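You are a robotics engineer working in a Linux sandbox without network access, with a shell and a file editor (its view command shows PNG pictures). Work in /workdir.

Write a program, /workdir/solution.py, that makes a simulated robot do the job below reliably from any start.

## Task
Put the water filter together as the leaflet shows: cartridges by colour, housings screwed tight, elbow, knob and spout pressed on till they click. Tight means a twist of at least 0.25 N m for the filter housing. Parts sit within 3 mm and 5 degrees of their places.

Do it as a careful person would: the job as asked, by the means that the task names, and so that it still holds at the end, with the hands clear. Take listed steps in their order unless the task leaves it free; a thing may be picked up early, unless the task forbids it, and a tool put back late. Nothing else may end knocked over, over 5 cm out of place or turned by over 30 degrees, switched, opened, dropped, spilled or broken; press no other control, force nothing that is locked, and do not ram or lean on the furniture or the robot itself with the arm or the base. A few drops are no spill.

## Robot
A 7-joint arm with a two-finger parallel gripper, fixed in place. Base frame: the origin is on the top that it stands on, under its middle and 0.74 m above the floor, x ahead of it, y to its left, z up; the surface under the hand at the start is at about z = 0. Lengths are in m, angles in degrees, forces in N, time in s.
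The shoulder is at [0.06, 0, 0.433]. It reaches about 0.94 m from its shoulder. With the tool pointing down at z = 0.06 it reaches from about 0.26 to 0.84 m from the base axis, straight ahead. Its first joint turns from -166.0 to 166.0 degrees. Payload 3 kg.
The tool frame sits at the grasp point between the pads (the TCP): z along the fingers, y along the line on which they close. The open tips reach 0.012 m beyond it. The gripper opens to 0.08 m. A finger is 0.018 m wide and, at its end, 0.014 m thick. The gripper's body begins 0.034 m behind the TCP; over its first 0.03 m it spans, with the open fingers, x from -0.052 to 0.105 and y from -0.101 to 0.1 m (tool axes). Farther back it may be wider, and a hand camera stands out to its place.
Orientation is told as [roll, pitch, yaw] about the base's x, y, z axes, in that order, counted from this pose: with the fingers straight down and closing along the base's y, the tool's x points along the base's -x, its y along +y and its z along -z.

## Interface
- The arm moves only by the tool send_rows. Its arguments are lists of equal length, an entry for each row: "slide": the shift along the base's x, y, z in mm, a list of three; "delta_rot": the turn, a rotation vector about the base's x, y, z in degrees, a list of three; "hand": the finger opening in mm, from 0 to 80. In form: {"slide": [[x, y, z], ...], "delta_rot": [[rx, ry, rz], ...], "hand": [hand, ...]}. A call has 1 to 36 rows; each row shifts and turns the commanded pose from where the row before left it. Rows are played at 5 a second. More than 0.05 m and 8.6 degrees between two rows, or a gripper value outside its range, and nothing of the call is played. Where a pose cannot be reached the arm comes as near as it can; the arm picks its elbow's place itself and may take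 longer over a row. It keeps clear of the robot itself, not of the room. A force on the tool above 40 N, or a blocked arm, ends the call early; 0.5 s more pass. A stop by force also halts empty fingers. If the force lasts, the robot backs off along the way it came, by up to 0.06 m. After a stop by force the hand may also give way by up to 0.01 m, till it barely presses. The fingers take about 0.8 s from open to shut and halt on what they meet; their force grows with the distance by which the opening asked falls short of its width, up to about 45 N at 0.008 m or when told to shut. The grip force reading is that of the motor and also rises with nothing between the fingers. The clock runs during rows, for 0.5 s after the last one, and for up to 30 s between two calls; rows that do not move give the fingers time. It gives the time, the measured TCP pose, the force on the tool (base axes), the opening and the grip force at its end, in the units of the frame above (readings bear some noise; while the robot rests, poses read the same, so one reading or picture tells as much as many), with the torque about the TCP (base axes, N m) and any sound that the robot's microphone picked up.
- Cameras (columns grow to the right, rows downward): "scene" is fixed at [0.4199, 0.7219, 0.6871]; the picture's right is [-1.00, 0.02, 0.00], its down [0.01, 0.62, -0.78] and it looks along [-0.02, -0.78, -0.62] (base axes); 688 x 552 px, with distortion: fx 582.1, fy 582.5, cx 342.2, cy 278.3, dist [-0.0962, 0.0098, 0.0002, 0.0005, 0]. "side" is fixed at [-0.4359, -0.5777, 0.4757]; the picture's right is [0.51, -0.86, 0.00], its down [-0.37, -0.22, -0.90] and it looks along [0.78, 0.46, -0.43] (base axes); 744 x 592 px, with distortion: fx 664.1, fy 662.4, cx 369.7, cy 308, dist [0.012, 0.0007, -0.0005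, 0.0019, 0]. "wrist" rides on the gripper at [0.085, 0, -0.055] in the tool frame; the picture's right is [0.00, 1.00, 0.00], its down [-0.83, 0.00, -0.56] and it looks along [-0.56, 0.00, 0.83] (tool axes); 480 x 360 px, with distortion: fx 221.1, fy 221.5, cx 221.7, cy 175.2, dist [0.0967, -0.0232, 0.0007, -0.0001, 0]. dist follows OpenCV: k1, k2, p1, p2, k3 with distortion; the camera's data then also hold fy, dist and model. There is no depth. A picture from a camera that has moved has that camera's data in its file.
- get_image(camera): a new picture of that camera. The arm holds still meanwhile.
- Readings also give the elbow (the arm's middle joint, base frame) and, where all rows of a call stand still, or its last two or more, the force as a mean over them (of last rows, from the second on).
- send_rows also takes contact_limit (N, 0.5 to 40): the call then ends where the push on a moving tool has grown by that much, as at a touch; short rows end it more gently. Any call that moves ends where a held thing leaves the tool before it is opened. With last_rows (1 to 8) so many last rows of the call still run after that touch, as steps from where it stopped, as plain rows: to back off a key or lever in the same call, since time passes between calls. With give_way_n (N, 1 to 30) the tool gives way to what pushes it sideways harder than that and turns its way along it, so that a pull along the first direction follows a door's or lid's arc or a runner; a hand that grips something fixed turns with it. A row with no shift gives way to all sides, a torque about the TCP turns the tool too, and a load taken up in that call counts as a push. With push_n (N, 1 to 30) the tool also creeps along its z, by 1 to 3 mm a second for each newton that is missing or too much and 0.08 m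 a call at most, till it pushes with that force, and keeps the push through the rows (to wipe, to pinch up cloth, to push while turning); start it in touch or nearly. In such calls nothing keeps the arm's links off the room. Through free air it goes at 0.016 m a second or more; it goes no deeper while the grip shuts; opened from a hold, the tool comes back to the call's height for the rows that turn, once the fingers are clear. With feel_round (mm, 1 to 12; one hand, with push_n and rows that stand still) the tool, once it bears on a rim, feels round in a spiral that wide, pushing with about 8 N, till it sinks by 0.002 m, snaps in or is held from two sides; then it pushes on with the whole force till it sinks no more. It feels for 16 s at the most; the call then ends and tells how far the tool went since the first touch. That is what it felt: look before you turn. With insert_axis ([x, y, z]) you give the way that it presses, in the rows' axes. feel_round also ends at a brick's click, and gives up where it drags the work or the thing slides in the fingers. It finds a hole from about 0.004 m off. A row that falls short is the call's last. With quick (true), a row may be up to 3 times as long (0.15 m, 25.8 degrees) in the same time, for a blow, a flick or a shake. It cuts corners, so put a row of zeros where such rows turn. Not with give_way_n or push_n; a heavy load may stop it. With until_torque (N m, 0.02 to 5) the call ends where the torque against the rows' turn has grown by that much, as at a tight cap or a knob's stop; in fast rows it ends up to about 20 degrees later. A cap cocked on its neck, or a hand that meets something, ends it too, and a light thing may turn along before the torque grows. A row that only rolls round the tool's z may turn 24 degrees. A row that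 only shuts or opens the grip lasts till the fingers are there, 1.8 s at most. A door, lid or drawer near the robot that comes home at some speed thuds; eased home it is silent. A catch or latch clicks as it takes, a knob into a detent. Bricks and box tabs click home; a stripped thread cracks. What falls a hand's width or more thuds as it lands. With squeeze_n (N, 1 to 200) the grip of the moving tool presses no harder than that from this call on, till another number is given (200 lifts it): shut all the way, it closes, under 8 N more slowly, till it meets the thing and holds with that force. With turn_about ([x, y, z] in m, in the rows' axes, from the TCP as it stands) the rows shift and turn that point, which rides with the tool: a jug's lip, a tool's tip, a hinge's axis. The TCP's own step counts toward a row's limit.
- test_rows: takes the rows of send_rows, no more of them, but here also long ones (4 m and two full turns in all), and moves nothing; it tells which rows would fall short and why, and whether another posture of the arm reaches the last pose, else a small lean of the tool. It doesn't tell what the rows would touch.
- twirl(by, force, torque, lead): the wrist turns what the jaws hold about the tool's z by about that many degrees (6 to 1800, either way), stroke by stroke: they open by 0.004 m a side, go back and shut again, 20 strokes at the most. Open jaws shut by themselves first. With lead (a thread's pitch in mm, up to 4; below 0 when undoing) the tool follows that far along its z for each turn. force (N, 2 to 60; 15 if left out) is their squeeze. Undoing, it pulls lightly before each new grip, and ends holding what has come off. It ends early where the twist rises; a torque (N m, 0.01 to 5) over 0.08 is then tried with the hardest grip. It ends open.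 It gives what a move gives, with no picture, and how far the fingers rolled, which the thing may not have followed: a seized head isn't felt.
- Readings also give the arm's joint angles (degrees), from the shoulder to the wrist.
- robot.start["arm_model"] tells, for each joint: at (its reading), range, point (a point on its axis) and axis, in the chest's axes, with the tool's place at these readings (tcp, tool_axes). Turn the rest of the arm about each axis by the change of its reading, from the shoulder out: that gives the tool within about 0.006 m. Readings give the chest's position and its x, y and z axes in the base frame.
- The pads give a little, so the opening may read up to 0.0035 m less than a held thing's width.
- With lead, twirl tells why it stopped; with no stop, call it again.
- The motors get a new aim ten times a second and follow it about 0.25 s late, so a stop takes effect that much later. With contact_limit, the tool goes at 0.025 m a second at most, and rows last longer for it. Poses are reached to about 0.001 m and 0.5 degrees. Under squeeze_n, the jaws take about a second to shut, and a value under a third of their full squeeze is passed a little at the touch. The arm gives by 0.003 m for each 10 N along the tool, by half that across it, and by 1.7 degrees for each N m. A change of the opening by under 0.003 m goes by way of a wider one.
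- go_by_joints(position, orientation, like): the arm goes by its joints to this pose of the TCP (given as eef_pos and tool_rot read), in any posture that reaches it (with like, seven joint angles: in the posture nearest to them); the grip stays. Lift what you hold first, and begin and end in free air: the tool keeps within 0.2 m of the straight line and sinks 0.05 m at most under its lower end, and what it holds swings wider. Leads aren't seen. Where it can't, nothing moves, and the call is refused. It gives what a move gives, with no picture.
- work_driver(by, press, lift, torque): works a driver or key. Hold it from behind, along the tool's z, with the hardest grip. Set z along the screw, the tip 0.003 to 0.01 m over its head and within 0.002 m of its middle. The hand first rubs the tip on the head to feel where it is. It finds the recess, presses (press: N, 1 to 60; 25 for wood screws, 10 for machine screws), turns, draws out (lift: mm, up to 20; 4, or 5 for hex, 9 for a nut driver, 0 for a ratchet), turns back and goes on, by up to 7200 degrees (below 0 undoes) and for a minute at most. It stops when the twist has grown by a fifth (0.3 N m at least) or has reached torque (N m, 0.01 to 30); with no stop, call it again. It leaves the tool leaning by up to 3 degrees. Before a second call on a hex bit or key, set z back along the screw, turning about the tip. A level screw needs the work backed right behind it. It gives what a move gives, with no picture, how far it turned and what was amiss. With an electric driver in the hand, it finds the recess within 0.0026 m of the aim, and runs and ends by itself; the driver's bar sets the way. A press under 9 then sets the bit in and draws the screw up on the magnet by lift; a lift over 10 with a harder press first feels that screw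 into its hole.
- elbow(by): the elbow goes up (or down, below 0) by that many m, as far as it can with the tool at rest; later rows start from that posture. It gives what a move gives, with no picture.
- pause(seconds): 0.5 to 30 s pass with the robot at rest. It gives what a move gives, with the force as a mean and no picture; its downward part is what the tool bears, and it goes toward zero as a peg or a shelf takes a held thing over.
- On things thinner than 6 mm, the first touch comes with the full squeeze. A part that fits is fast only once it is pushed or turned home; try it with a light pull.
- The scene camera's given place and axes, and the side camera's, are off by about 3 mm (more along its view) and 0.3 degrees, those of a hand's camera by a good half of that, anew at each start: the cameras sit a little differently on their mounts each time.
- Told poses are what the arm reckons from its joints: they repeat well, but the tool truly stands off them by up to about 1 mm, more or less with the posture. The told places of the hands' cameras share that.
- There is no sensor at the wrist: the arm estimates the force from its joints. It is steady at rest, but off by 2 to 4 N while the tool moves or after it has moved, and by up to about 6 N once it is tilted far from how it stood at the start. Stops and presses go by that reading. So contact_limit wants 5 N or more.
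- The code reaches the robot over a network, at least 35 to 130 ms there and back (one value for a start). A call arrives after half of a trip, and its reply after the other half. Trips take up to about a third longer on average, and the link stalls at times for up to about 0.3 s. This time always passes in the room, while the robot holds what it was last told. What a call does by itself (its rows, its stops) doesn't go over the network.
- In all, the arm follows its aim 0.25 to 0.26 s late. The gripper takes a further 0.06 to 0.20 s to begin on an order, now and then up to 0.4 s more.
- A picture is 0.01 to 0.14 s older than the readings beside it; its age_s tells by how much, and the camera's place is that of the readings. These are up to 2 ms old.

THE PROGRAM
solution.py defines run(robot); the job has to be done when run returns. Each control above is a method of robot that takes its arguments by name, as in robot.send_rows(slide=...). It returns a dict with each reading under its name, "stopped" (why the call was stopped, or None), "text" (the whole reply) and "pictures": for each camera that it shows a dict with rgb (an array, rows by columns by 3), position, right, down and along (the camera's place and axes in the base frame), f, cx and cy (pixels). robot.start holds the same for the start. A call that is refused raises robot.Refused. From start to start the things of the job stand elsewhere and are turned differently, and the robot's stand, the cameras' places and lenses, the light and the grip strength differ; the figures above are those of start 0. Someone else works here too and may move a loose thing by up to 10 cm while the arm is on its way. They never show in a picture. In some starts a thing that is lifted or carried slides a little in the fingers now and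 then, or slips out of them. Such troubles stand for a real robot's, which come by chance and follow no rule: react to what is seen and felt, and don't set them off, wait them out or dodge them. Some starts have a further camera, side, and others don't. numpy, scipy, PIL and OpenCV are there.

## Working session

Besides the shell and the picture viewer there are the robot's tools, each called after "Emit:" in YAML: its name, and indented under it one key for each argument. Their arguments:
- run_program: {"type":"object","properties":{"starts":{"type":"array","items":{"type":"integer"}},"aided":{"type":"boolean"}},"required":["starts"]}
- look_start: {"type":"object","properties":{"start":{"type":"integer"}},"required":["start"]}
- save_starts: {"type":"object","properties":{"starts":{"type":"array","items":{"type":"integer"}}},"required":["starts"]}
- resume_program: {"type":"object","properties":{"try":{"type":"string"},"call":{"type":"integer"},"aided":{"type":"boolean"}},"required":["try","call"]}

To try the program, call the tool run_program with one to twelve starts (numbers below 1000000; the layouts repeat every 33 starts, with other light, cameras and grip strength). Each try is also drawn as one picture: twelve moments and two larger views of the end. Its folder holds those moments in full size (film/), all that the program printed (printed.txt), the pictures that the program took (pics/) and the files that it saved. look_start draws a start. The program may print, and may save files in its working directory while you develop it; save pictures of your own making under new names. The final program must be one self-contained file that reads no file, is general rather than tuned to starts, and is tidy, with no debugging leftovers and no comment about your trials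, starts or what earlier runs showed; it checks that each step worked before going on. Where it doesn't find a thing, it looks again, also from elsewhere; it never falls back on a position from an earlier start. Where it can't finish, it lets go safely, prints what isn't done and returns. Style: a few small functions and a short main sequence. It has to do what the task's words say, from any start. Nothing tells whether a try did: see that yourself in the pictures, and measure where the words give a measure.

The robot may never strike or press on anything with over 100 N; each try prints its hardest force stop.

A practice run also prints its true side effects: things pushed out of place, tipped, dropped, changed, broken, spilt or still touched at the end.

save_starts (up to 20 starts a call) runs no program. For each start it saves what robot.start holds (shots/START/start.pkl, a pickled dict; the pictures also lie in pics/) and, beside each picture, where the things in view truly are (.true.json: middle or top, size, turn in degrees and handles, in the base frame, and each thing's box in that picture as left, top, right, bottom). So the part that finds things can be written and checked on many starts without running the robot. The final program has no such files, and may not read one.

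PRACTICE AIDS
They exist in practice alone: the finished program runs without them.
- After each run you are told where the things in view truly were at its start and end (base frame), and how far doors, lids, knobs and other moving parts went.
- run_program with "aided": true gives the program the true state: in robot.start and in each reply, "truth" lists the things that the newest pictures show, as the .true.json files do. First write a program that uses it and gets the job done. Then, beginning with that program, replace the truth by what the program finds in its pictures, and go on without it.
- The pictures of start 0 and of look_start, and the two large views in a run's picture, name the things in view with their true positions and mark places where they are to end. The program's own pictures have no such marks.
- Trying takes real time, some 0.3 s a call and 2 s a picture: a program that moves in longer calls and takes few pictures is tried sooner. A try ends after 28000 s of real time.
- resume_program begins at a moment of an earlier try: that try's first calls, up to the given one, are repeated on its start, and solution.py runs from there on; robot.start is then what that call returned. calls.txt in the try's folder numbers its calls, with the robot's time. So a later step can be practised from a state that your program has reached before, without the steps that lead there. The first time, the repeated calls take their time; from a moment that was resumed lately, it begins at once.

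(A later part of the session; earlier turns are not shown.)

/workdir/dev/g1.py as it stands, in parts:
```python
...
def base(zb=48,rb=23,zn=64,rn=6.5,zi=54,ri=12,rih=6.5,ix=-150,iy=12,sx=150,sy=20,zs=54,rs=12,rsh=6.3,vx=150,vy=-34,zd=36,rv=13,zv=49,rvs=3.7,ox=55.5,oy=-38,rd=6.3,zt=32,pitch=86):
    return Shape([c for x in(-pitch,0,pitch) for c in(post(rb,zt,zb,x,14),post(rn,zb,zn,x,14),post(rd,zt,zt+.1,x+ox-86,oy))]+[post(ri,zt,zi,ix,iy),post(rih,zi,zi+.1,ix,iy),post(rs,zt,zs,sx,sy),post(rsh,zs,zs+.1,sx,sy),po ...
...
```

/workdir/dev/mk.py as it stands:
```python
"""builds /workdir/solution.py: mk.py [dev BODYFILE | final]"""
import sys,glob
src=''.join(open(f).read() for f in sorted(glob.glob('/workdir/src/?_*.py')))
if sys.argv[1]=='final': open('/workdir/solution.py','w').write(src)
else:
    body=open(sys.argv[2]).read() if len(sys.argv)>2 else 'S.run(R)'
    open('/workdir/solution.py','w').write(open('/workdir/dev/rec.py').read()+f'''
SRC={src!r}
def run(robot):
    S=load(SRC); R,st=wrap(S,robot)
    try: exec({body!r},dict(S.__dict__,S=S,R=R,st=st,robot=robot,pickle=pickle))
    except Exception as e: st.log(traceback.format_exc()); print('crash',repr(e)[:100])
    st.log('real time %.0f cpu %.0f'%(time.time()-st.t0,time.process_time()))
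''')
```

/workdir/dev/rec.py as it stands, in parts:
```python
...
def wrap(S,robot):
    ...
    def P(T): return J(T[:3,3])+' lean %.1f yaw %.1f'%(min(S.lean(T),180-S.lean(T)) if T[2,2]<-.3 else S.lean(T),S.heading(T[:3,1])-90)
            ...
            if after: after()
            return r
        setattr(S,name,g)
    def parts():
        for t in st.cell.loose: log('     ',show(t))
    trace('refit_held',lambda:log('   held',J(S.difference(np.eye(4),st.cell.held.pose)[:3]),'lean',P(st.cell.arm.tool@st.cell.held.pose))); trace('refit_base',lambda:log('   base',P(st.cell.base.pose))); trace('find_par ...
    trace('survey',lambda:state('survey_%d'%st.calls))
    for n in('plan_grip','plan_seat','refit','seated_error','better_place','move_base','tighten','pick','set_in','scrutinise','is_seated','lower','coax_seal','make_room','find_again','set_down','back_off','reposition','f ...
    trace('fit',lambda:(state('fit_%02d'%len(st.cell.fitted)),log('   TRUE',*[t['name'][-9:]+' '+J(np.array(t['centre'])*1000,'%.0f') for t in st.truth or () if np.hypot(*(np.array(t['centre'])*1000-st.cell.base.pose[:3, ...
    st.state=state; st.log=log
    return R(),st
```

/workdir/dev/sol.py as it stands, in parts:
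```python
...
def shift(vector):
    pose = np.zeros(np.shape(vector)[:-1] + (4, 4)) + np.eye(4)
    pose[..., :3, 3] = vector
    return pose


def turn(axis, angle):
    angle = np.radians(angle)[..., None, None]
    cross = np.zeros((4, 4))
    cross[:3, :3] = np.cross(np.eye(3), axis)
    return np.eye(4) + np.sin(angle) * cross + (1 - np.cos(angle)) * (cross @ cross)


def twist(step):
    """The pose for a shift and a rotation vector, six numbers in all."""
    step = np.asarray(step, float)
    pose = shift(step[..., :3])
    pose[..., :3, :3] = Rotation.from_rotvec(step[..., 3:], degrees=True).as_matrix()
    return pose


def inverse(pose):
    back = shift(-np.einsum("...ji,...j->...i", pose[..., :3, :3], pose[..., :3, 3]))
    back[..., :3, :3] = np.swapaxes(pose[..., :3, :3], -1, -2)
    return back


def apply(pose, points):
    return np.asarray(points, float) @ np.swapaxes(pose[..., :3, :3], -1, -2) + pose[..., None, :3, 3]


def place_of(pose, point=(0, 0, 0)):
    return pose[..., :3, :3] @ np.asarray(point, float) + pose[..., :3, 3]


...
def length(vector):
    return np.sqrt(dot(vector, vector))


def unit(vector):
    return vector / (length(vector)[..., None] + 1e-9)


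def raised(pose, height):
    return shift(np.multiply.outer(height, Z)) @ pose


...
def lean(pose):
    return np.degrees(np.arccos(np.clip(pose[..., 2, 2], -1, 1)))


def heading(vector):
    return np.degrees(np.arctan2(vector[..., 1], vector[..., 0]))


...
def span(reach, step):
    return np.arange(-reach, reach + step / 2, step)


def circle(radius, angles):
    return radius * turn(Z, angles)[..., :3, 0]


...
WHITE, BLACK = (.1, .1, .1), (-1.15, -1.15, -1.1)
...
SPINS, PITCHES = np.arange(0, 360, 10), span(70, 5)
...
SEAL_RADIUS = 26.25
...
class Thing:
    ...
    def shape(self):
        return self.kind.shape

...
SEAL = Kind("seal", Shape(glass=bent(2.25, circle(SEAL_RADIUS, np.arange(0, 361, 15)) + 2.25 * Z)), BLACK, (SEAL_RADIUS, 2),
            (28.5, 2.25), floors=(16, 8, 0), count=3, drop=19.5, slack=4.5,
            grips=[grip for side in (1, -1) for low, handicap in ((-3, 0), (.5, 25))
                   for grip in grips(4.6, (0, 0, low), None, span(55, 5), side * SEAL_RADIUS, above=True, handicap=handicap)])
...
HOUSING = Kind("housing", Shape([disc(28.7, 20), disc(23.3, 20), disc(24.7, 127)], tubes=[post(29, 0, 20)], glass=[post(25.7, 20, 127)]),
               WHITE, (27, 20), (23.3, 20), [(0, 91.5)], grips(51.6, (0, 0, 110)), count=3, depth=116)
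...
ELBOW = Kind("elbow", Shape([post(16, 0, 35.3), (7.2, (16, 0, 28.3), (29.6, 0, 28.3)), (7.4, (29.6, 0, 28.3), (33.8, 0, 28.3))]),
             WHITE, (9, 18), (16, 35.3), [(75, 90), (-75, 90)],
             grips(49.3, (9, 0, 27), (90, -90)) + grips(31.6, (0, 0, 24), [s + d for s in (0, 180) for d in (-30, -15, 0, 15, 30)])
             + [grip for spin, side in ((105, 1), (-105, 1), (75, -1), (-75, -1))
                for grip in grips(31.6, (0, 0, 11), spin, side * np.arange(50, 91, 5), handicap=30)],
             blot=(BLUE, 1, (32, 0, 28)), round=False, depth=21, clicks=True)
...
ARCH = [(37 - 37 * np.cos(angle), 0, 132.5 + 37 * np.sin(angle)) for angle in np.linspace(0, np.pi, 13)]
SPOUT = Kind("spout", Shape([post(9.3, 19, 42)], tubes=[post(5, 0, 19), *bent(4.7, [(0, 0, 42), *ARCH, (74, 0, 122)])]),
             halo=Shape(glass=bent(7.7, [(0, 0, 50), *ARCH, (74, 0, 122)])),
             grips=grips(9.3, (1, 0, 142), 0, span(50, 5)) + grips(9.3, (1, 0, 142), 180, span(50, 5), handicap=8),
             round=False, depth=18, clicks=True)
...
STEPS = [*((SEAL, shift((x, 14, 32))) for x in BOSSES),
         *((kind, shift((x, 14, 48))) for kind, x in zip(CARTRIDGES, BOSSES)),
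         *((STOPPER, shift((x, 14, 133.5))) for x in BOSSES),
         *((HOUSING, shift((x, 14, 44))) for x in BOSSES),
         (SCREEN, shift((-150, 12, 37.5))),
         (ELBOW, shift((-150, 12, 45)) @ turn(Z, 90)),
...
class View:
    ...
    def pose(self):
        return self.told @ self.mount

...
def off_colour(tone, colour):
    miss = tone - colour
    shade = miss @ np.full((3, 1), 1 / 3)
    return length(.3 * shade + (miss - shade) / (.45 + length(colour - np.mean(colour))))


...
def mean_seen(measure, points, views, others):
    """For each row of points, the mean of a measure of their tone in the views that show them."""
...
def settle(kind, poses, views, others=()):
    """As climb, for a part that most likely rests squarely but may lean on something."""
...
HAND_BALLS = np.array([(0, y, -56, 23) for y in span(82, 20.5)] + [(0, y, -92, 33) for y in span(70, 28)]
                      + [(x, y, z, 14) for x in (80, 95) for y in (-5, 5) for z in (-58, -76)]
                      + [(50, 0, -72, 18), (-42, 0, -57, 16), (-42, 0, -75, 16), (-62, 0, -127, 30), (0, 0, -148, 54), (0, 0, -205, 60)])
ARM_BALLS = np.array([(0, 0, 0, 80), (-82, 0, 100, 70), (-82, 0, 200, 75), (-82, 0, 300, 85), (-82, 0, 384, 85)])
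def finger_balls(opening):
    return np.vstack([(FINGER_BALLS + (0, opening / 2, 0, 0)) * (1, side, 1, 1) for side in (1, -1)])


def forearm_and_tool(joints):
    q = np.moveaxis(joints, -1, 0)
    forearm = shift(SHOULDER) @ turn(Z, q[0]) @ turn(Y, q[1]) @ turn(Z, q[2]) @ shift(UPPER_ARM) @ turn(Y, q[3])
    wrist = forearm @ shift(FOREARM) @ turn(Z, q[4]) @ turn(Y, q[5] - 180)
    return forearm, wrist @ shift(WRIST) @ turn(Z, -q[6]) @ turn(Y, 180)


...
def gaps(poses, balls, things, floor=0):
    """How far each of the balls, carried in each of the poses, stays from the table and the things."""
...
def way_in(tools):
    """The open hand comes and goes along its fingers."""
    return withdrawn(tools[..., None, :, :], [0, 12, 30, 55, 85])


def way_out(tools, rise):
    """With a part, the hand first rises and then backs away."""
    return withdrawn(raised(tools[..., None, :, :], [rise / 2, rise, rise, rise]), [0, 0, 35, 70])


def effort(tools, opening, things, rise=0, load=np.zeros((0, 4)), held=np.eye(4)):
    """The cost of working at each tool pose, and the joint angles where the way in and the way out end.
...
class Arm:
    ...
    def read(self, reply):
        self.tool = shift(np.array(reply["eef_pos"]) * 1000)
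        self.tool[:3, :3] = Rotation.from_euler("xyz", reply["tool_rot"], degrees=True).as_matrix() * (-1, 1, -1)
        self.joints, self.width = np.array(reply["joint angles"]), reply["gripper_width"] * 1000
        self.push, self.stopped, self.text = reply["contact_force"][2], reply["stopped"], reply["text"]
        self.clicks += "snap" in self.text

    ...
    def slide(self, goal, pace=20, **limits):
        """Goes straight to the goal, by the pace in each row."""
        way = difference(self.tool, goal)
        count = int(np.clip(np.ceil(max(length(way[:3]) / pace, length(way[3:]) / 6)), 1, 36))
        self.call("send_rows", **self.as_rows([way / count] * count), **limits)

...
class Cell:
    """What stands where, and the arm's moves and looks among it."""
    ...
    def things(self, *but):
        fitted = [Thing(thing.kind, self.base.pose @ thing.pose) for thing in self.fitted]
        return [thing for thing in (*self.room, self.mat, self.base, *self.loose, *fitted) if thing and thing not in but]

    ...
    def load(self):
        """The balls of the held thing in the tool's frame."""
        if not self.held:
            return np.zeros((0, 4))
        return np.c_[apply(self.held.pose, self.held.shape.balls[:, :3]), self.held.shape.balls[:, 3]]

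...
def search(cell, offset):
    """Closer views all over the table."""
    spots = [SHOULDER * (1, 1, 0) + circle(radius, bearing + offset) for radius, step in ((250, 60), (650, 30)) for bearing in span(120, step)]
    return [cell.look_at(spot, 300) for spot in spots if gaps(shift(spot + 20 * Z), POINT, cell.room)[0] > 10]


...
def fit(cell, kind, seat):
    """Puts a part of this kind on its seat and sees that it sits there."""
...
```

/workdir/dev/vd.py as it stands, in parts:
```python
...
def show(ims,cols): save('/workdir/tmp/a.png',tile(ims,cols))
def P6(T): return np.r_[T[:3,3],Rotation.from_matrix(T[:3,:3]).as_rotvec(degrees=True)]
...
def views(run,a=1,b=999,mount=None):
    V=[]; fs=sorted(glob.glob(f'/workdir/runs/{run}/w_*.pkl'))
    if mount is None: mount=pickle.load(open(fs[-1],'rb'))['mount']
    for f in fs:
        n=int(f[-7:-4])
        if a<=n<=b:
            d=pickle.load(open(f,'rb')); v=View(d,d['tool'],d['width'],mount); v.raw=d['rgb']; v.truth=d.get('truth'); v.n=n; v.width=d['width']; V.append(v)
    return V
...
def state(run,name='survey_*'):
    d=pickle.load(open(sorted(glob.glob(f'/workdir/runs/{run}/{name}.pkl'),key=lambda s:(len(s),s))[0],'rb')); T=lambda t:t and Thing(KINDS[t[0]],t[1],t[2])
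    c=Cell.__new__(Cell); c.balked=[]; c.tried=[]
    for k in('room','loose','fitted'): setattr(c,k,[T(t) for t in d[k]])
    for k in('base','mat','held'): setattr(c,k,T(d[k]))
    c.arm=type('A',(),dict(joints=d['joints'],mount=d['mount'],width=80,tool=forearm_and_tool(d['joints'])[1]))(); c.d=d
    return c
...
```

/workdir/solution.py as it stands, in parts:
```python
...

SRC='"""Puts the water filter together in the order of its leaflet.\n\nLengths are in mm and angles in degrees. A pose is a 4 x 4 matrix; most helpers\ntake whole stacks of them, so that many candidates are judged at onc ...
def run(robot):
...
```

```bash
cd /workdir/runs && grep -E "plan_grip  <seal|>> pick  <seal" 023_start120/log.txt | cut -c1-200 | head -4; awk '$1>290 && $1<345' 023_start120/log.txt | grep -E "go_b|send" | tail -14 | cut -c1-110; python3 - <<'E'
import re
s=open('/workdir/runs/021_start80/solution.py').read()
src=eval(re.search(r"^SRC=(.*)$",s,re.M)[1])
print(src[src.index('def coax_seal'):src.index('def fit(')])
E
cd ../dev; cat > q8.py <<'E'
from vd import *
import time
c=state('023_start102','survey_*'); c.base.pose=shift((208,332,0))@turn(Z,-59)
t=min([t for t in c.loose if t.kind is SEAL],key=lambda t:length(t.middle)); c.loose=[u for u in c.loose if u.kind is not HOUSING]
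print(P6(t.pose),P6(c.mat.pose),[(u.kind.name,P6(u.pose).round()) for u in c.loose if u.kind in(SPOUT,ELBOW)])
for rem in (0,1):
    if rem: c.loose=[u for u in c.loose if u.kind is not SEAL or u is t]
    th=c.things(t)
    for poses,w,h in SEAL.grips:
        T=t.pose@poses; T=T[(gaps(way_in(T),finger_balls(w+11),th).min((1,2))>.3)]
        for A in T:
            way=np.concatenate([way_in(A),way_out(A,12)]); G=np.array([gaps(way,HAND_BALLS,[u],-100).min(0) for u in th]); i,b=np.unravel_index(G.argmin(),G.shape)
            if G.min()>0: print(rem,h,round(180-lean(A)),place_of(A).round(),round(heading(A[:3,1])-90),[(th[i].kind.name,round(G[i].min(),1),HAND_BALLS[G[i].argmin()].tolist()) for i in np.flatnonzero(G.min(1)<4)],effort(A[None],w+11,th,12)[0].round())
E
python3 q8.py
```

```text
 262.6 >> plan_grip  <seal 174.9 -102.5 16.0 lean 0.0 yaw -9.4 L0.63>  -> 11.0 -23.9 12.3 lean 45.0 yaw 20.0 4.60 -3.1 26.2 -14.3 156.9 -21.6 40.3 -7.0 (3s)
 347.2 >> plan_grip  <seal 176.4 -103.3 16.0 lean 0.0 yaw -5.3 L0.61>  -> 18.4 18.9 15.9 lean 40.0 yaw -40.0 4.60 -48.7 22.2 8.5 157.7 0.7 40.2 5.0 (3s)
 369.1 >> pick  <seal 175.4 -102.3 15.6 lean 0.1 yaw -5.3 L0.61> 18.4 18.9 15.9 lean 40.0 yaw -40.0 4.60 -48.7 22.2 8.5 157.7 0.7 40.2 5.0  ->  (1s)
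 465.8 >> plan_grip  <seal 264.5 -102.1 16.0 lean 0.0 yaw -0.1 L0.68>  -> 5.6 25.7 11.7 lean 20.0 yaw -10.0 4.60 -17.2 15.0 -1.6 165.6 -7.7 19.4 -1.0 (3s)
 321.3 #199 go_b dq 1 | p 372.5 -105.7 230.1 r 19 -24 -131 F -0 3 1 w 79.6
 322.7 #200 go_b dq 1 | p 298.3 -44.3 121.8 r -0 -18 -120 F 1 1 -1 w 79.6
 324.9 #202 go_b dq 0 | p 370.6 -107.8 231.4 r 19 -24 -131 F 0 3 0 w 79.6
 326.7 #203 go_b dq 1 | p 317.9 -162.3 284.1 r 6 -17 175 F 2 1 0 w 79.6
 328.5 #204 go_b dq 3 | p 326.9 -136.1 369.4 r -28 -18 139 F 1 -1 -2 w 79.6
 329.9 #205 go_b dq 2 | p 297.1 -163.8 226.3 r -15 -20 127 F 2 0 -1 w 79.6
 331.3 #206 go_b dq 2 | p 208.9 -162.5 121.4 r -0 -18 120 F 1 0 -1 w 79.6
 333.3 #208 go_b dq 1 | p 293.2 -167.2 226.3 r -14 -19 127 F 2 -2 -1 w 79.6
 334.7 #209 go_b dq 1 | p 322.6 -141.6 367.2 r -26 -18 138 F 0 -1 1 w 79.6
 336.6 #210 go_b dq 1 | p 347.9 -40.5 212.3 r 0 -18 -160 F 2 -1 -0 w 79.6
 339.1 #212 go_b dq 3 | p 328.2 -133.6 369.2 r -28 -18 139 F 1 -1 1 w 79.6
 340.6 #213 go_b dq 2 | p 298.0 -161.4 226.2 r -15 -20 127 F 3 -1 -1 w 79.6
 341.9 #214 go_b dq 1 | p 210.6 -161.5 121.9 r -0 -18 120 F 1 -0 1 w 79.6
 343.9 #216 go_b dq 0 | p 296.9 -163.3 226.3 r -15 -20 127 F -0 -2 -1 w 79.6
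def coax_seal(cell, seal, seat):
    """Centres a seal that hangs on its boss between the closing fingers, and then pushes it down with their tips."""
    arm, off = cell.arm, off_seat(cell, seal, seat)
    spins = heading(off[:2, 2] + place_of(off)[:2] / 50) + 90 + np.add.outer([0, 180], span(20, 20)).ravel()
    opening = min(62 + length(place_of(off)[:2]), 80)
    tool = raised(hover_over(cell, seat @ shift(place_of(off) * (.5, .5, 0) + 19 * Z) @ turn(Z, spins) @ DOWN, opening, seal), -5.5)
    arm.slide(tool, 4, contact_limit=10)
    tool[:2, 3] = place_of(cell.base.pose @ seat)[:2]
    arm.opening = 56
    arm.slide(tool, .7)
    arm.grip(62)
    arm.glide(raised(tool, 23))
    for opening, depth in (38, 13), (49, 2):
        arm.grip(opening)
        arm.slide(raised(tool, depth), 3, contact_limit=10)
        arm.nudge(3 * Z)
    arm.glide(raised(tool, 85))
    seal.pose = cell.base.pose @ seat



[176.52  -2.64  16.     0.     0.     4.22] [264.94  -2.48   0.     0.     0.   -89.95] [('spout', array([ 370., -131.,   14.,   -1.,    1.,   92.])), ('elbow', array([ 267., -140.,    8.,   -0.,   -0., -124.]))]
0 25 30 [184. -28.  32.] -166 [('stand', np.float64(1.8), [-42.0, 0.0, -57.0, 16.0]), ('seal', np.float64(0.1), [95.0, -5.0, -58.0, 14.0])] [100.]
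0 25 55 [172.  23.  31.] 14 [('robot', np.float64(1.8), [95.0, 5.0, -58.0, 14.0]), ('mat', np.float64(1.0), [-42.0, 0.0, -57.0, 16.0])] [100.]
0 25 30 [185.  22.  32.] -196 [('stand', np.float64(2.5), [-42.0, 0.0, -57.0, 16.0]), ('seal', np.float64(0.2), [95.0, 5.0, -58.0, 14.0])] [100.]
0 25 45 [189. -26.  32.] 24 [('robot', np.float64(2.1), [95.0, 5.0, -58.0, 14.0]), ('spout', np.float64(1.2), [0.0, -70.0, -92.0, 33.0])] [100.]
1 0 30 [184. -28.  28.] -166 [('stand', np.float64(1.8), [-42.0, 0.0, -57.0, 16.0]), ('mat', np.float64(1.0), [95.0, -5.0, -58.0, 14.0])] [100.]
1 25 30 [184. -28.  32.] -166 [('stand', np.float64(1.8), [-42.0, 0.0, -57.0, 16.0])] [100.]
1 25 50 [181.  23.  32.] -6 [('robot', np.float64(0.3), [95.0, -5.0, -58.0, 14.0]), ('mat', np.float64(4.0), [-42.0, 0.0, -57.0, 16.0]), ('spout', np.float64(0.7), [0.0, 0.0, -205.0, 60.0])] [100.]
1 25 55 [172.  23.  31.] 14 [('robot', np.float64(1.8), [95.0, 5.0, -58.0, 14.0]), ('mat', np.float64(1.0), [-42.0, 0.0, -57.0, 16.0])] [100.]
1 25 30 [185.  22.  32.] -196 [('stand', np.float64(2.5), [-42.0, 0.0, -57.0, 16.0])] [100.]
1 25 45 [189. -26.  32.] 24 [('robot', np.float64(2.1), [95.0, 5.0, -58.0, 14.0]), ('spout', np.float64(1.2), [0.0, -70.0, -92.0, 33.0])] [100.]
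1 25 50 [193. -23.  32.] 34 [('stand', np.float64(0.5), [0.0, 82.0, -56.0, 23.0]), ('mat', np.float64(4.0), [-42.0, 0.0, -57.0, 16.0])] [100.]
```

```bash
cd /workdir/dev; cat > x4.py <<'E'
c=S.Cell(R); a=c.arm; a.opening=15.8
q=np.array([-3.1,26.2,-14.3,156.9,-21.6,40.3,-7.0]); T=forearm_and_tool(q)[1]; q0=a.joints.copy(); T0=a.tool.copy()
print('goal',P(T),'from',q0)
for s in np.linspace(0,1,6)[1:]:
    t=forearm_and_tool(q0+(q-q0)*s)[1]
    a.slide(t,10,contact_limit=8); print(round(s,1),place_of(t).round(),place_of(a.tool).round(),a.joints,a.stopped and a.stopped[:40])
    if a.stopped: break
for cam in('scene','side'):
    try: robot.get_image(camera=cam)
    except Exception as e: print(e)
a.slide(T0,10)
print(a.joints)
try: a.hop(q)
except Trouble as e: print(e)
print(place_of(a.tool).round(),a.joints,a.text[-600:])
E
python3 mk.py dev x4.py
```

```text
(no output)
```

Emit:
resume_program:
  try: "023_start120"
  call: 170
  aided: true

```text
start 120: the program ran to its end; ended at 292 s after 8 calls; force stops 1, the hardest at 43 N; side effects: filter spout is still touched; picture: runs/024_start120/film.png
truly, at the start (base frame, m): filter base middle [0.244, 0.15, 0.032], turned -92.0 degrees; housing seal middle [0.175, -0.102, 0.018], turned -90.0 degrees; white sediment cartridge middle [0.228, 0.4, 0.048], turned 175.0 degrees; cartridge stopper middle [0.054, -0.196, 0.012], turned 161.0 degrees; housing seal middle [0.265, -0.102, 0.018], turned -90.0 degrees; black carbon cartridge middle [0.309, 0.392, 0.048], turned 109.0 degrees; cartridge stopper middle [0.359, 0.157, 0.012], turned 25.0 degrees; housing seal middle [0.355, -0.102, 0.018], turned -90.0 degrees; orange ceramic cartridge middle [0.069, 0.284, 0.048], turned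 -86.0 degrees; cartridge stopper middle [0.323, -0.325, 0.012], turned 87.0 degrees; inlet screen middle [0.537, -0.177, 0.014], turned 103.0 degrees; filter housing middle [0.084, 0.441, 0.065], turned -120.0 degrees; filter housing middle [0.232, 0.496, 0.065], turned -159.0 degrees; filter housing middle [0.335, 0.489, 0.065], turned -57.0 degrees; inlet elbow middle [0.242, -0.315, 0.018], turned 44.0 degrees; swan neck spout middle [0.37, -0.192, 0.102], turned 180.0 degrees
truly, at the end (base frame, m): filter base middle [0.336, 0.177, 0.032], turned -92.0 degrees; housing seal middle [0.175, -0.102, 0.018], turned -90.0 degrees; white sediment cartridge middle [0.228, 0.4, 0.048], turned 175.0 degrees; cartridge stopper middle [0.054, -0.196, 0.012], turned 161.0 degrees; housing seal middle [0.265, -0.102, 0.018], turned -90.0 degrees; black carbon cartridge middle [0.309, 0.392, 0.048], turned 109.0 degrees; cartridge stopper middle [0.48, -0.1, 0.012], turned -6.0 degrees; housing seal middle [0.355, -0.102, 0.018], turned -90.0 degrees; orange ceramic cartridge middle [0.069, 0.284, 0.048], turned -86.0 degrees; cartridge stopper middle [0.323, -0.325, 0.012], turned 87.0 degrees; inlet screen middle [0.537, -0.177, 0.014], turned 103.0 degrees; filter housing middle [0.084, 0.441, 0.065], turned -120.0 degrees; filter housing middle [0.232, 0.496, 0.065], turned -159.0 degrees; filter housing middle [0.335, 0.489, 0.065], turned -57.0 degrees; inlet elbow middle [0.242, -0.315, 0.018], turned 44.0 degrees; swan neck spout middle [0.37, -0.192, 0.102], turned 180.0 degrees
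goal 240.7 -116.8 88.4 lean 45.0 yaw 10.6 from [ -4.2 -13.8 -13.2 156.9 -21.4  80.2  -7.1]
0.2 [ 272. -127.  252.] [ 271. -126.  252.] [ -3.9  -6.  -13.4 157.1 -21.6  72.1  -7. ] None
0.4 [ 273. -126.  210.] [ 273. -126.  210.] [ -4.    2.3 -13.5 156.7 -21.3  64.5  -7.1] None
0.6 [ 268. -123.  168.] [ 268. -124.  168.] [ -4.2  10.2 -13.2 156.8 -21.7  56.3  -7.2] None
0.8 [ 257. -120.  127.] [ 258. -120.  129.] [ -4.6  17.9 -12.8 156.8 -22.1  48.8  -6.1] stopped in row 5: the force on the tool 
[ -4.6 -14.  -12.9 157.  -21.3  80.   -8. ]
the arm was stopped: the force on the tool passed its limit at 43 N (the readings are from after the stop); the commanded pose is now the measured one
[ 259. -121.  131.] [ -4.5  17.8 -12.7 156.4 -22.3  49.8  -6. ] clock: 291.9
eef_pos: [0.259, -0.1208, 0.1307]
tool_rot: [-2.4, 45.7, 8.1]
contact_force: [0.6, 1.9, -0.6]
ft_torque: [-0.03, -0.03, 0.37]
gripper_width: 0.0158
finger_force: 0.1
joint angles: [-4.5, 17.8, -12.7, 156.4, -22.3, 49.8, -6.0]
elbow: [0.2312, -0.0321, 0.709]
chest position: [-0.0001, -0.0001, 0.4328]
chest axes: [[1.0, 0.0, 0.0], [0.0, 1.0, 0.0], [0.0, 0.0, 1.0]]
stops so far: 1, the hardest at 43 N
stopped: the force on the tool passed its limit at 43 N (the readings are from after the stop); the commanded pose is now the measured one
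```

```bash
cd /workdir/dev; ls ../runs/024_start120/pics ../runs/024_start120/film | tr '\n' ' '; python3 - <<'E'
from vd import *
c=state('023_start120','survey_*'); sp=[t for t in c.loose if t.kind is SPOUT][0]; print(P6(sp.pose))
q=np.array([-4.5,17.8,-12.7,156.4,-22.3,49.8,-6.]); F,T=forearm_and_tool(q)
g=gaps(T,HAND_BALLS,[sp],-1000)
for k in np.argsort(g)[:4]: print(HAND_BALLS[k],g[k])
print(gaps(F,ARM_BALLS,[sp],-1000))
print(apply(inverse(T),apply(sp.pose,ARCH)).round())
import json,glob
from PIL import Image
ims=[]
for f in sorted(glob.glob('/workdir/runs/024_start120/pics/*.png')):
    if 'wrist' in f: continue
    J=json.load(open(f[:-4]+'.json')); im=np.array(Image.open(f).convert('RGB'))
    d=np.array([330,-150,170.])-np.array(J['position'])*1000; z=d@J['along']; u=int(J['cx']+J['f']*(d@J['right'])/z); v=int(J['cy']+J['f']*(d@J['down'])/z)
    im=np.pad(im,((200,200),(200,200),(0,0)))[v+200-130:v+200+130,u+200-130:u+200+130]
    ims.append(cv2.resize(im,None,fx=2.6,fy=2.6,interpolation=cv2.INTER_CUBIC))
show(ims[-2:],2)
E
```

```text
../runs/024_start120/film: 00_0s.png 01_19s.png 02_36s.png 03_57s.png 04_77s.png 05_107s.png 06_121s.png 07_161s.png 08_190s.png 09_227s.png 10_267s.png 11_292s.png  ../runs/024_start120/pics: 206_scene.json 206_scene.png 207_side.json 207_side.png [ 370.37 -229.42   14.44   -1.7     1.45   89.13]
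[  0. -70. -92.  33.] 0.5281748163557509
[  0. -42. -92.  33.] 10.37477486948449
[  0. -14. -92.  33.] 26.585257264663568
[ -62.    0. -127.   30.] 27.560539644769328
[1629.27 1548.93 1444.74 1335.55 1252.23]
[[ -55. -122.  -75.]
 [ -48. -121.  -81.]
 [ -42. -117.  -88.]
 [ -37. -111.  -94.]
 [ -34. -103.  -99.]
 [ -33.  -95. -103.]
 [ -33.  -85. -105.]
 [ -35.  -76. -106.]
 [ -39.  -67. -104.]
 [ -44.  -60. -101.]
 [ -51.  -54.  -96.]
 [ -58.  -50.  -91.]
 [ -65.  -49.  -84.]]
```

View /workdir/tmp/a.png

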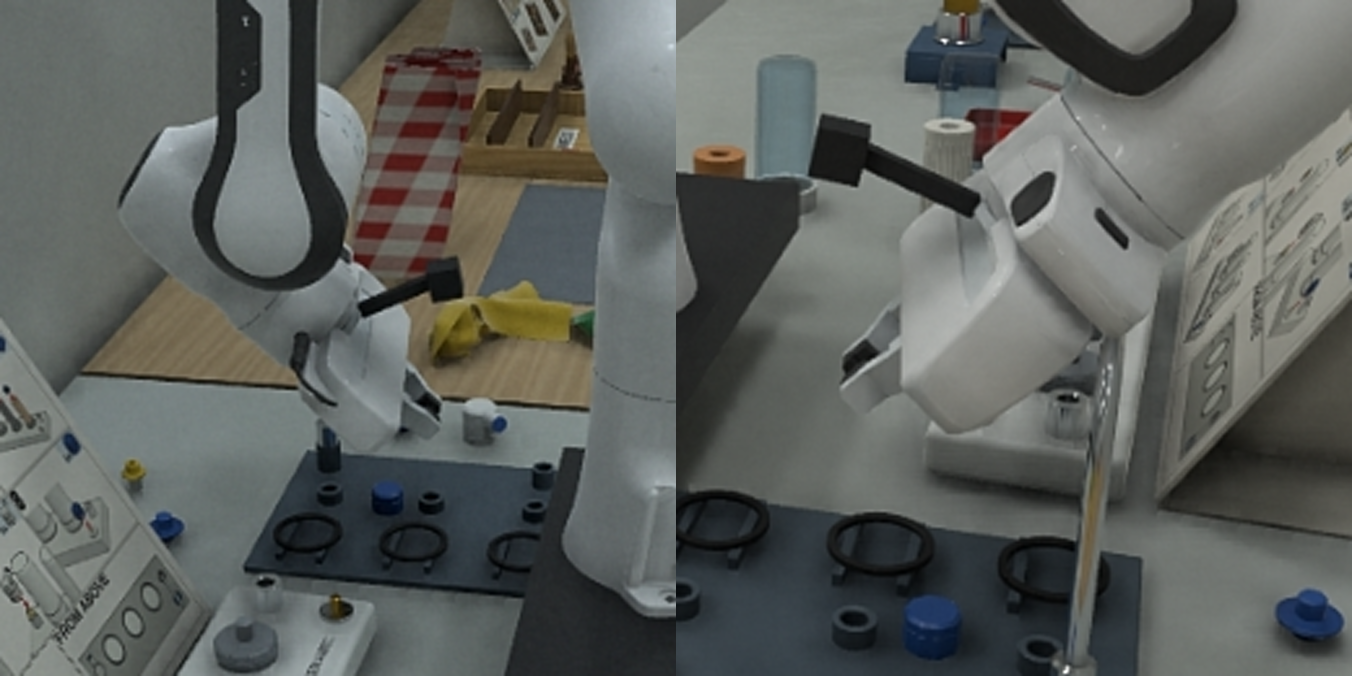

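```bash
cd /workdir/dev; cat > q9.py <<'E'
from vd import *
import json,glob
from PIL import Image
q=np.array([-4.6,17.9,-12.8,156.8,-22.1,48.8,-6.1]); F,T=forearm_and_tool(q)
ims=[]
for f in sorted(glob.glob('/workdir/runs/024_start120/pics/*.png')):
    J=json.load(open(f[:-4]+'.json')); im=np.array(Image.open(f).convert('RGB'))
    def pr(p):
        d=p-np.array(J['position'])*1000; z=d@J['along']; x,y=(d@J['right'])/z,(d@J['down'])/z; k=1+J['dist'][0]*(x*x+y*y)
        return J['cx']+J['f']*x*k,J['cy']+J['f']*y*k,z
    u,v,_=pr(np.array([340,-120,215.])); u,v=int(u),int(v); H=120; s=3
    im=cv2.resize(np.pad(im,((200,200),(200,200),(0,0)))[v+200-H:v+200+H,u+200-H:u+200+H],None,fx=s,fy=s,interpolation=cv2.INTER_CUBIC)
    im=cv2.convertScaleAbs(im,alpha=1.4)
    for pose,B,col in((T,HAND_BALLS,(255,0,0)),(F,ARM_BALLS[-2:],(0,0,255))):
        for b in B:
            x,y,z=pr(place_of(pose,b[:3])); cv2.circle(im,(int((x-u+H)*s),int((y-v+H)*s)),int(b[3]*J['f']/z*s),col,1)
    ims.append(im)
show(ims[-2:],2)
E
python3 q9.py
```

```text
(no output)
```

View /workdir/tmp/a.png

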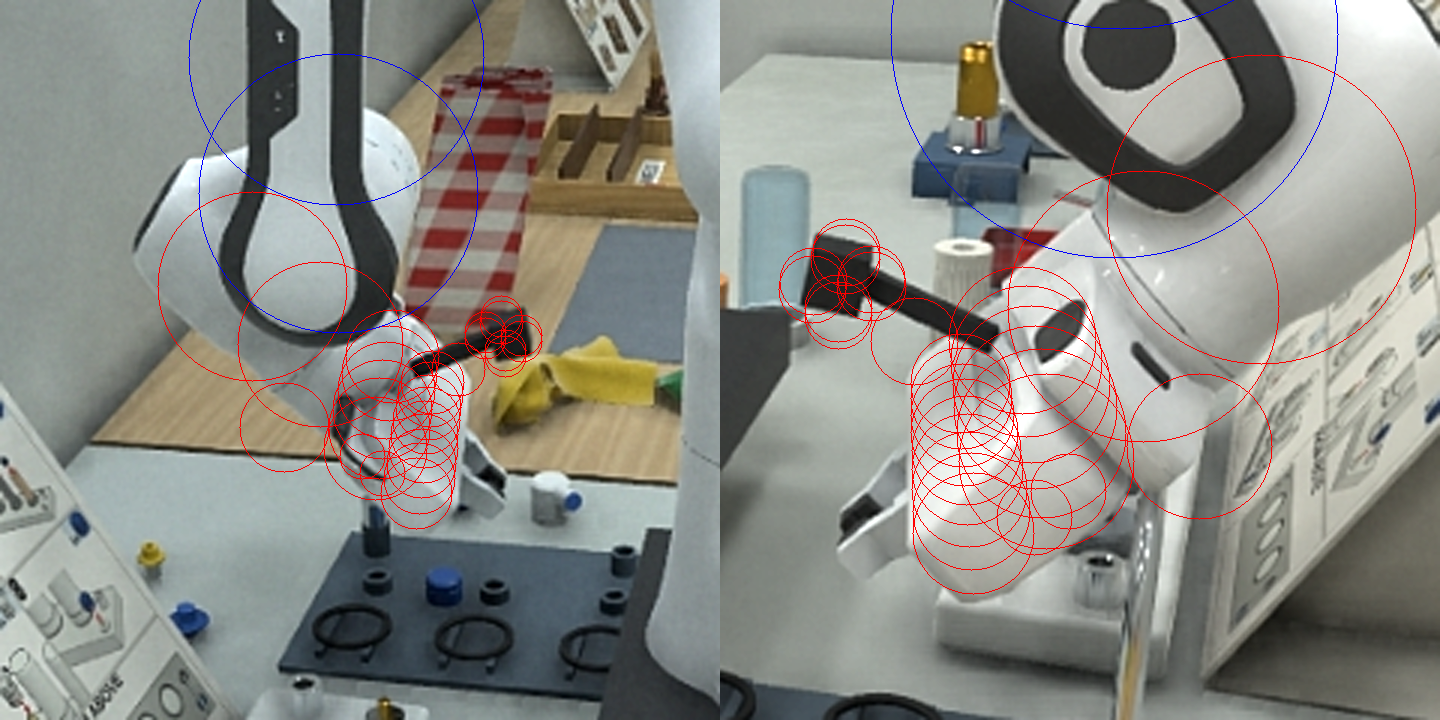

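```bash
cd /workdir/dev; ls ../shots | head -50 | tr '\n' ' '; cat > q9.py <<'E'
from vd import *
import json,glob
ims=[]; seen=[]
for f in sorted(glob.glob('/workdir/shots/*/start.pkl')):
    S=pickle.load(open(f,'rb')); F,T=forearm_and_tool(np.array(S['joint angles']))
    for cam in('scene','side'):
        if cam not in S['pictures']: continue
        J=S['pictures'][cam]; im=J['rgb']
        def pr(p):
            d=p-np.array(J['position'])*1000; z=d@J['along']; x,y=(d@J['right'])/z,(d@J['down'])/z; k=1+J.get('dist',[0])[0]*(x*x+y*y)
            return J['cx']+J['f']*x*k,J['cy']+J['f']*y*k,z
        u,v,z=pr(place_of(T,(0,0,-110))); u,v=int(u),int(v); H=int(150*J['f']/z); s=180/H
        e=unit(place_of(inverse(T),np.array(J['position'])*1000)-(0,0,-110))
        if not(H*.6<u<im.shape[1]-H*.6 and H*.4<v<im.shape[0]-H*.6) or any(length(e-o)<.35 for o in seen): continue
        seen.append(e); print(f,cam,e)
        im=cv2.resize(np.pad(im,((300,300),(300,300),(0,0)))[v+300-H:v+300+H,u+300-H:u+300+H],(360,360),interpolation=cv2.INTER_CUBIC)
        for b in HAND_BALLS[HAND_BALLS[:,2]<-100]:
            x,y,z=pr(place_of(T,b[:3])); cv2.circle(im,(int((x-u+H)*s),int((y-v+H)*s)),int(b[3]*J['f']/z*s),(255,0,0),1)
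        ims.append(im)
show(ims[:8],4)
E
python3 q9.py
```

```text
0 1 10 11 12 13 14 15 16 17 18 19 2 20 21 22 23 24 25 26 27 28 29 3 30 31 32 4 5 6 7 8 9 /workdir/shots/1/start.pkl side [ 0.83 -0.56 -0.04]
/workdir/shots/11/start.pkl scene [-0.06  0.7  -0.71]
/workdir/shots/11/start.pkl side [ 0.43  0.89 -0.14]
/workdir/shots/13/start.pkl scene [ 0.4  -0.89 -0.21]
/workdir/shots/15/start.pkl side [-0.42  0.91 -0.01]
/workdir/shots/16/start.pkl scene [-0.29 -0.85 -0.44]
/workdir/shots/19/start.pkl scene [ 0.44 -0.68 -0.58]
/workdir/shots/2/start.pkl scene [ 0.85 -0.35 -0.41]
/workdir/shots/22/start.pkl scene [ 0.61  0.67 -0.41]
/workdir/shots/23/start.pkl scene [-0.22  0.87 -0.43]
/workdir/shots/27/start.pkl side [ 0.98  0.18 -0.12]
/workdir/shots/29/start.pkl side [-0.37 -0.93 -0.08]
/workdir/shots/31/start.pkl side [-0.01  1.    0.03]
```

View /workdir/tmp/a.png

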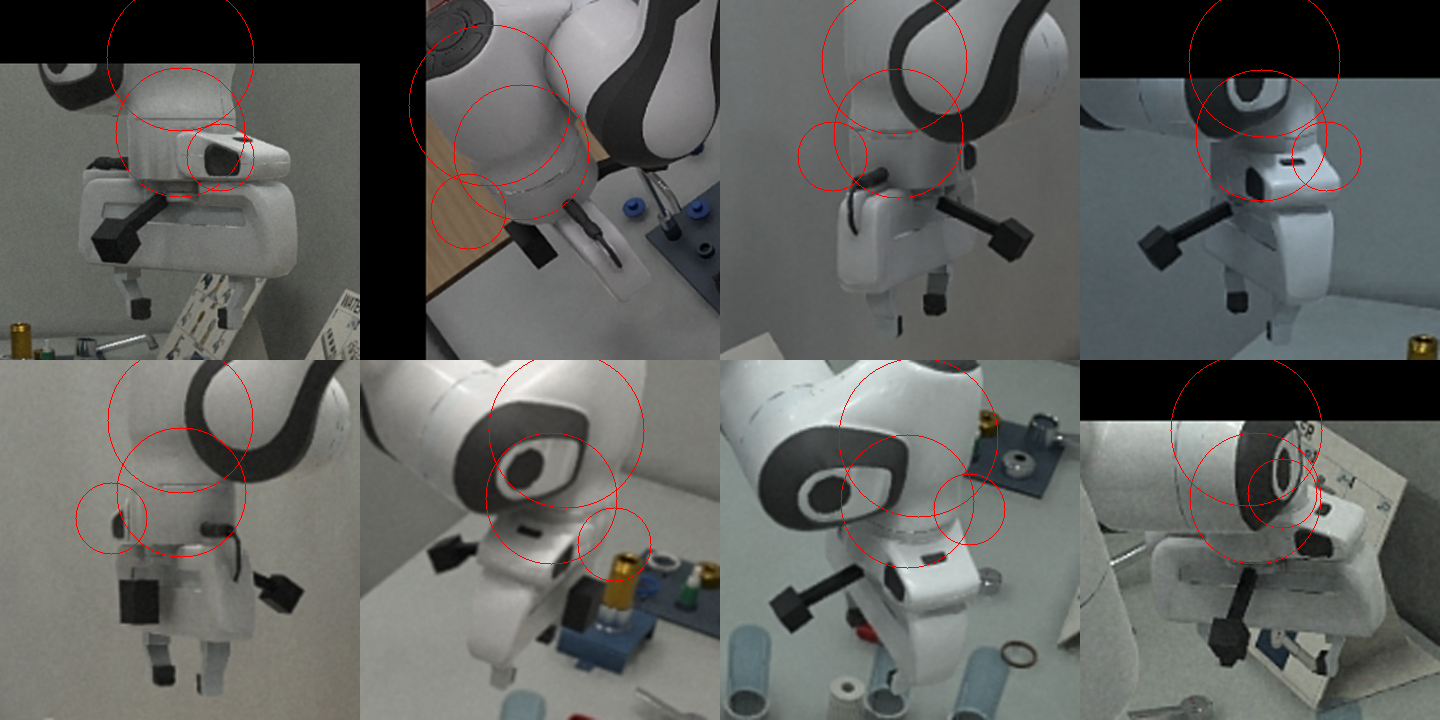

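```bash
cd /workdir/dev; cat > q10.py <<'E'
from vd import *
for run in sorted(glob.glob('/workdir/runs/023*')):
    run=run.split('/')[-1]; out=[]
    for k in (1,2):
        try: c=state(run,'fit_%02d'%k)
        except IndexError: continue
        V=views(run,c.d['n']-1,c.d['n'])
        for j in (k-1,k):
            seat=c.base.pose@STEPS[j][1]
            others=[t for t in c.things() if t.kind is not SEAL]
            poses=raised(seat,span(20,1)+15)[:,None]@twist([(0, 0, 0, *circle(angle, spin)) for angle, spin in [(0, 0), *product((10, 15, 20), SPINS[::2])]])
            t=settle(SEAL,poses.reshape(-1,4,4),V,others)
            pts=apply(t.pose[None],circle(SEAL_RADIUS,range(0,360,15))+2.25*Z)
            sh=mean_seen(lambda tone:tone.mean(-1),pts,V,others)[0]; oc=mean_seen(lambda tone:off_colour(tone,BLACK),pts,V,others)[0]
            fr=mean_seen(lambda tone:tone.mean(-1)>-.7,pts,V,others)[0]
            out.append('%s L%.2f sh%.2f oc%.2f f%.2f'%('seal' if j<k else 'BARE',t.likeness,sh,oc,fr))
    print(run[-3:],' | '.join(out))
E
python3 q10.py
```

```text
101 seal L0.86 sh-1.42 oc0.24 f0.08 | BARE L0.24 sh-0.09 oc0.55 f1.00 | seal L0.77 sh-1.68 oc0.32 f0.00 | BARE L0.44 sh-0.34 oc0.42 f1.00
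102 
108 seal L0.84 sh-1.47 oc0.23 f0.02 | BARE L0.28 sh-0.18 oc0.50 f0.98
109 seal L0.82 sh-1.61 oc0.29 f0.03 | BARE L0.30 sh-0.19 oc0.50 f1.00 | seal L0.74 sh-1.63 oc0.31 f0.03 | BARE L0.32 sh-0.32 oc0.43 f0.83
110 seal L0.82 sh-1.62 oc0.30 f0.00 | BARE L0.29 sh-0.21 oc0.49 f1.00 | seal L0.82 sh-1.68 oc0.31 f0.00 | BARE L0.24 sh-0.09 oc0.55 f1.00
113 seal L0.77 sh-1.58 oc0.27 f0.00 | BARE L0.38 sh-0.13 oc0.53 f1.00 | seal L0.77 sh-1.61 oc0.28 f0.03 | BARE L0.41 sh-0.21 oc0.48 f1.00
115 seal L0.80 sh-1.52 oc0.25 f0.06 | BARE L0.21 sh-0.12 oc0.53 f1.00 | seal L0.79 sh-1.54 oc0.25 f0.03 | BARE L0.21 sh-0.16 oc0.51 f0.95
120 seal L0.80 sh-1.72 oc0.35 f0.00 | BARE L0.24 sh-0.16 oc0.51 f1.00 | seal L0.82 sh-1.60 oc0.32 f0.06 | BARE L0.29 sh-0.21 oc0.48 f0.95
124 seal L0.78 sh-1.65 oc0.32 f0.06 | BARE L0.26 sh-0.19 oc0.50 f1.00 | seal L0.81 sh-1.60 oc0.27 f0.00 | BARE L0.46 sh-0.35 oc0.41 f1.00
126 seal L0.87 sh-1.45 oc0.23 f0.06 | BARE L0.28 sh-0.13 oc0.52 f1.00 | seal L0.86 sh-1.59 oc0.26 f0.00 | BARE L0.30 sh-0.18 oc0.50 f0.93
128 seal L0.82 sh-1.52 oc0.24 f0.03 | BARE L0.25 sh-0.16 oc0.51 f0.95 | seal L0.76 sh-1.56 oc0.26 f0.00 | BARE L0.37 sh-0.27 oc0.45 f1.00
131 seal L0.72 sh-1.72 oc0.35 f0.03 | BARE L0.31 sh-0.12 oc0.53 f1.00 | seal L0.77 sh-1.58 oc0.28 f0.03 | BARE L0.33 sh-0.18 oc0.50 f1.00
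```

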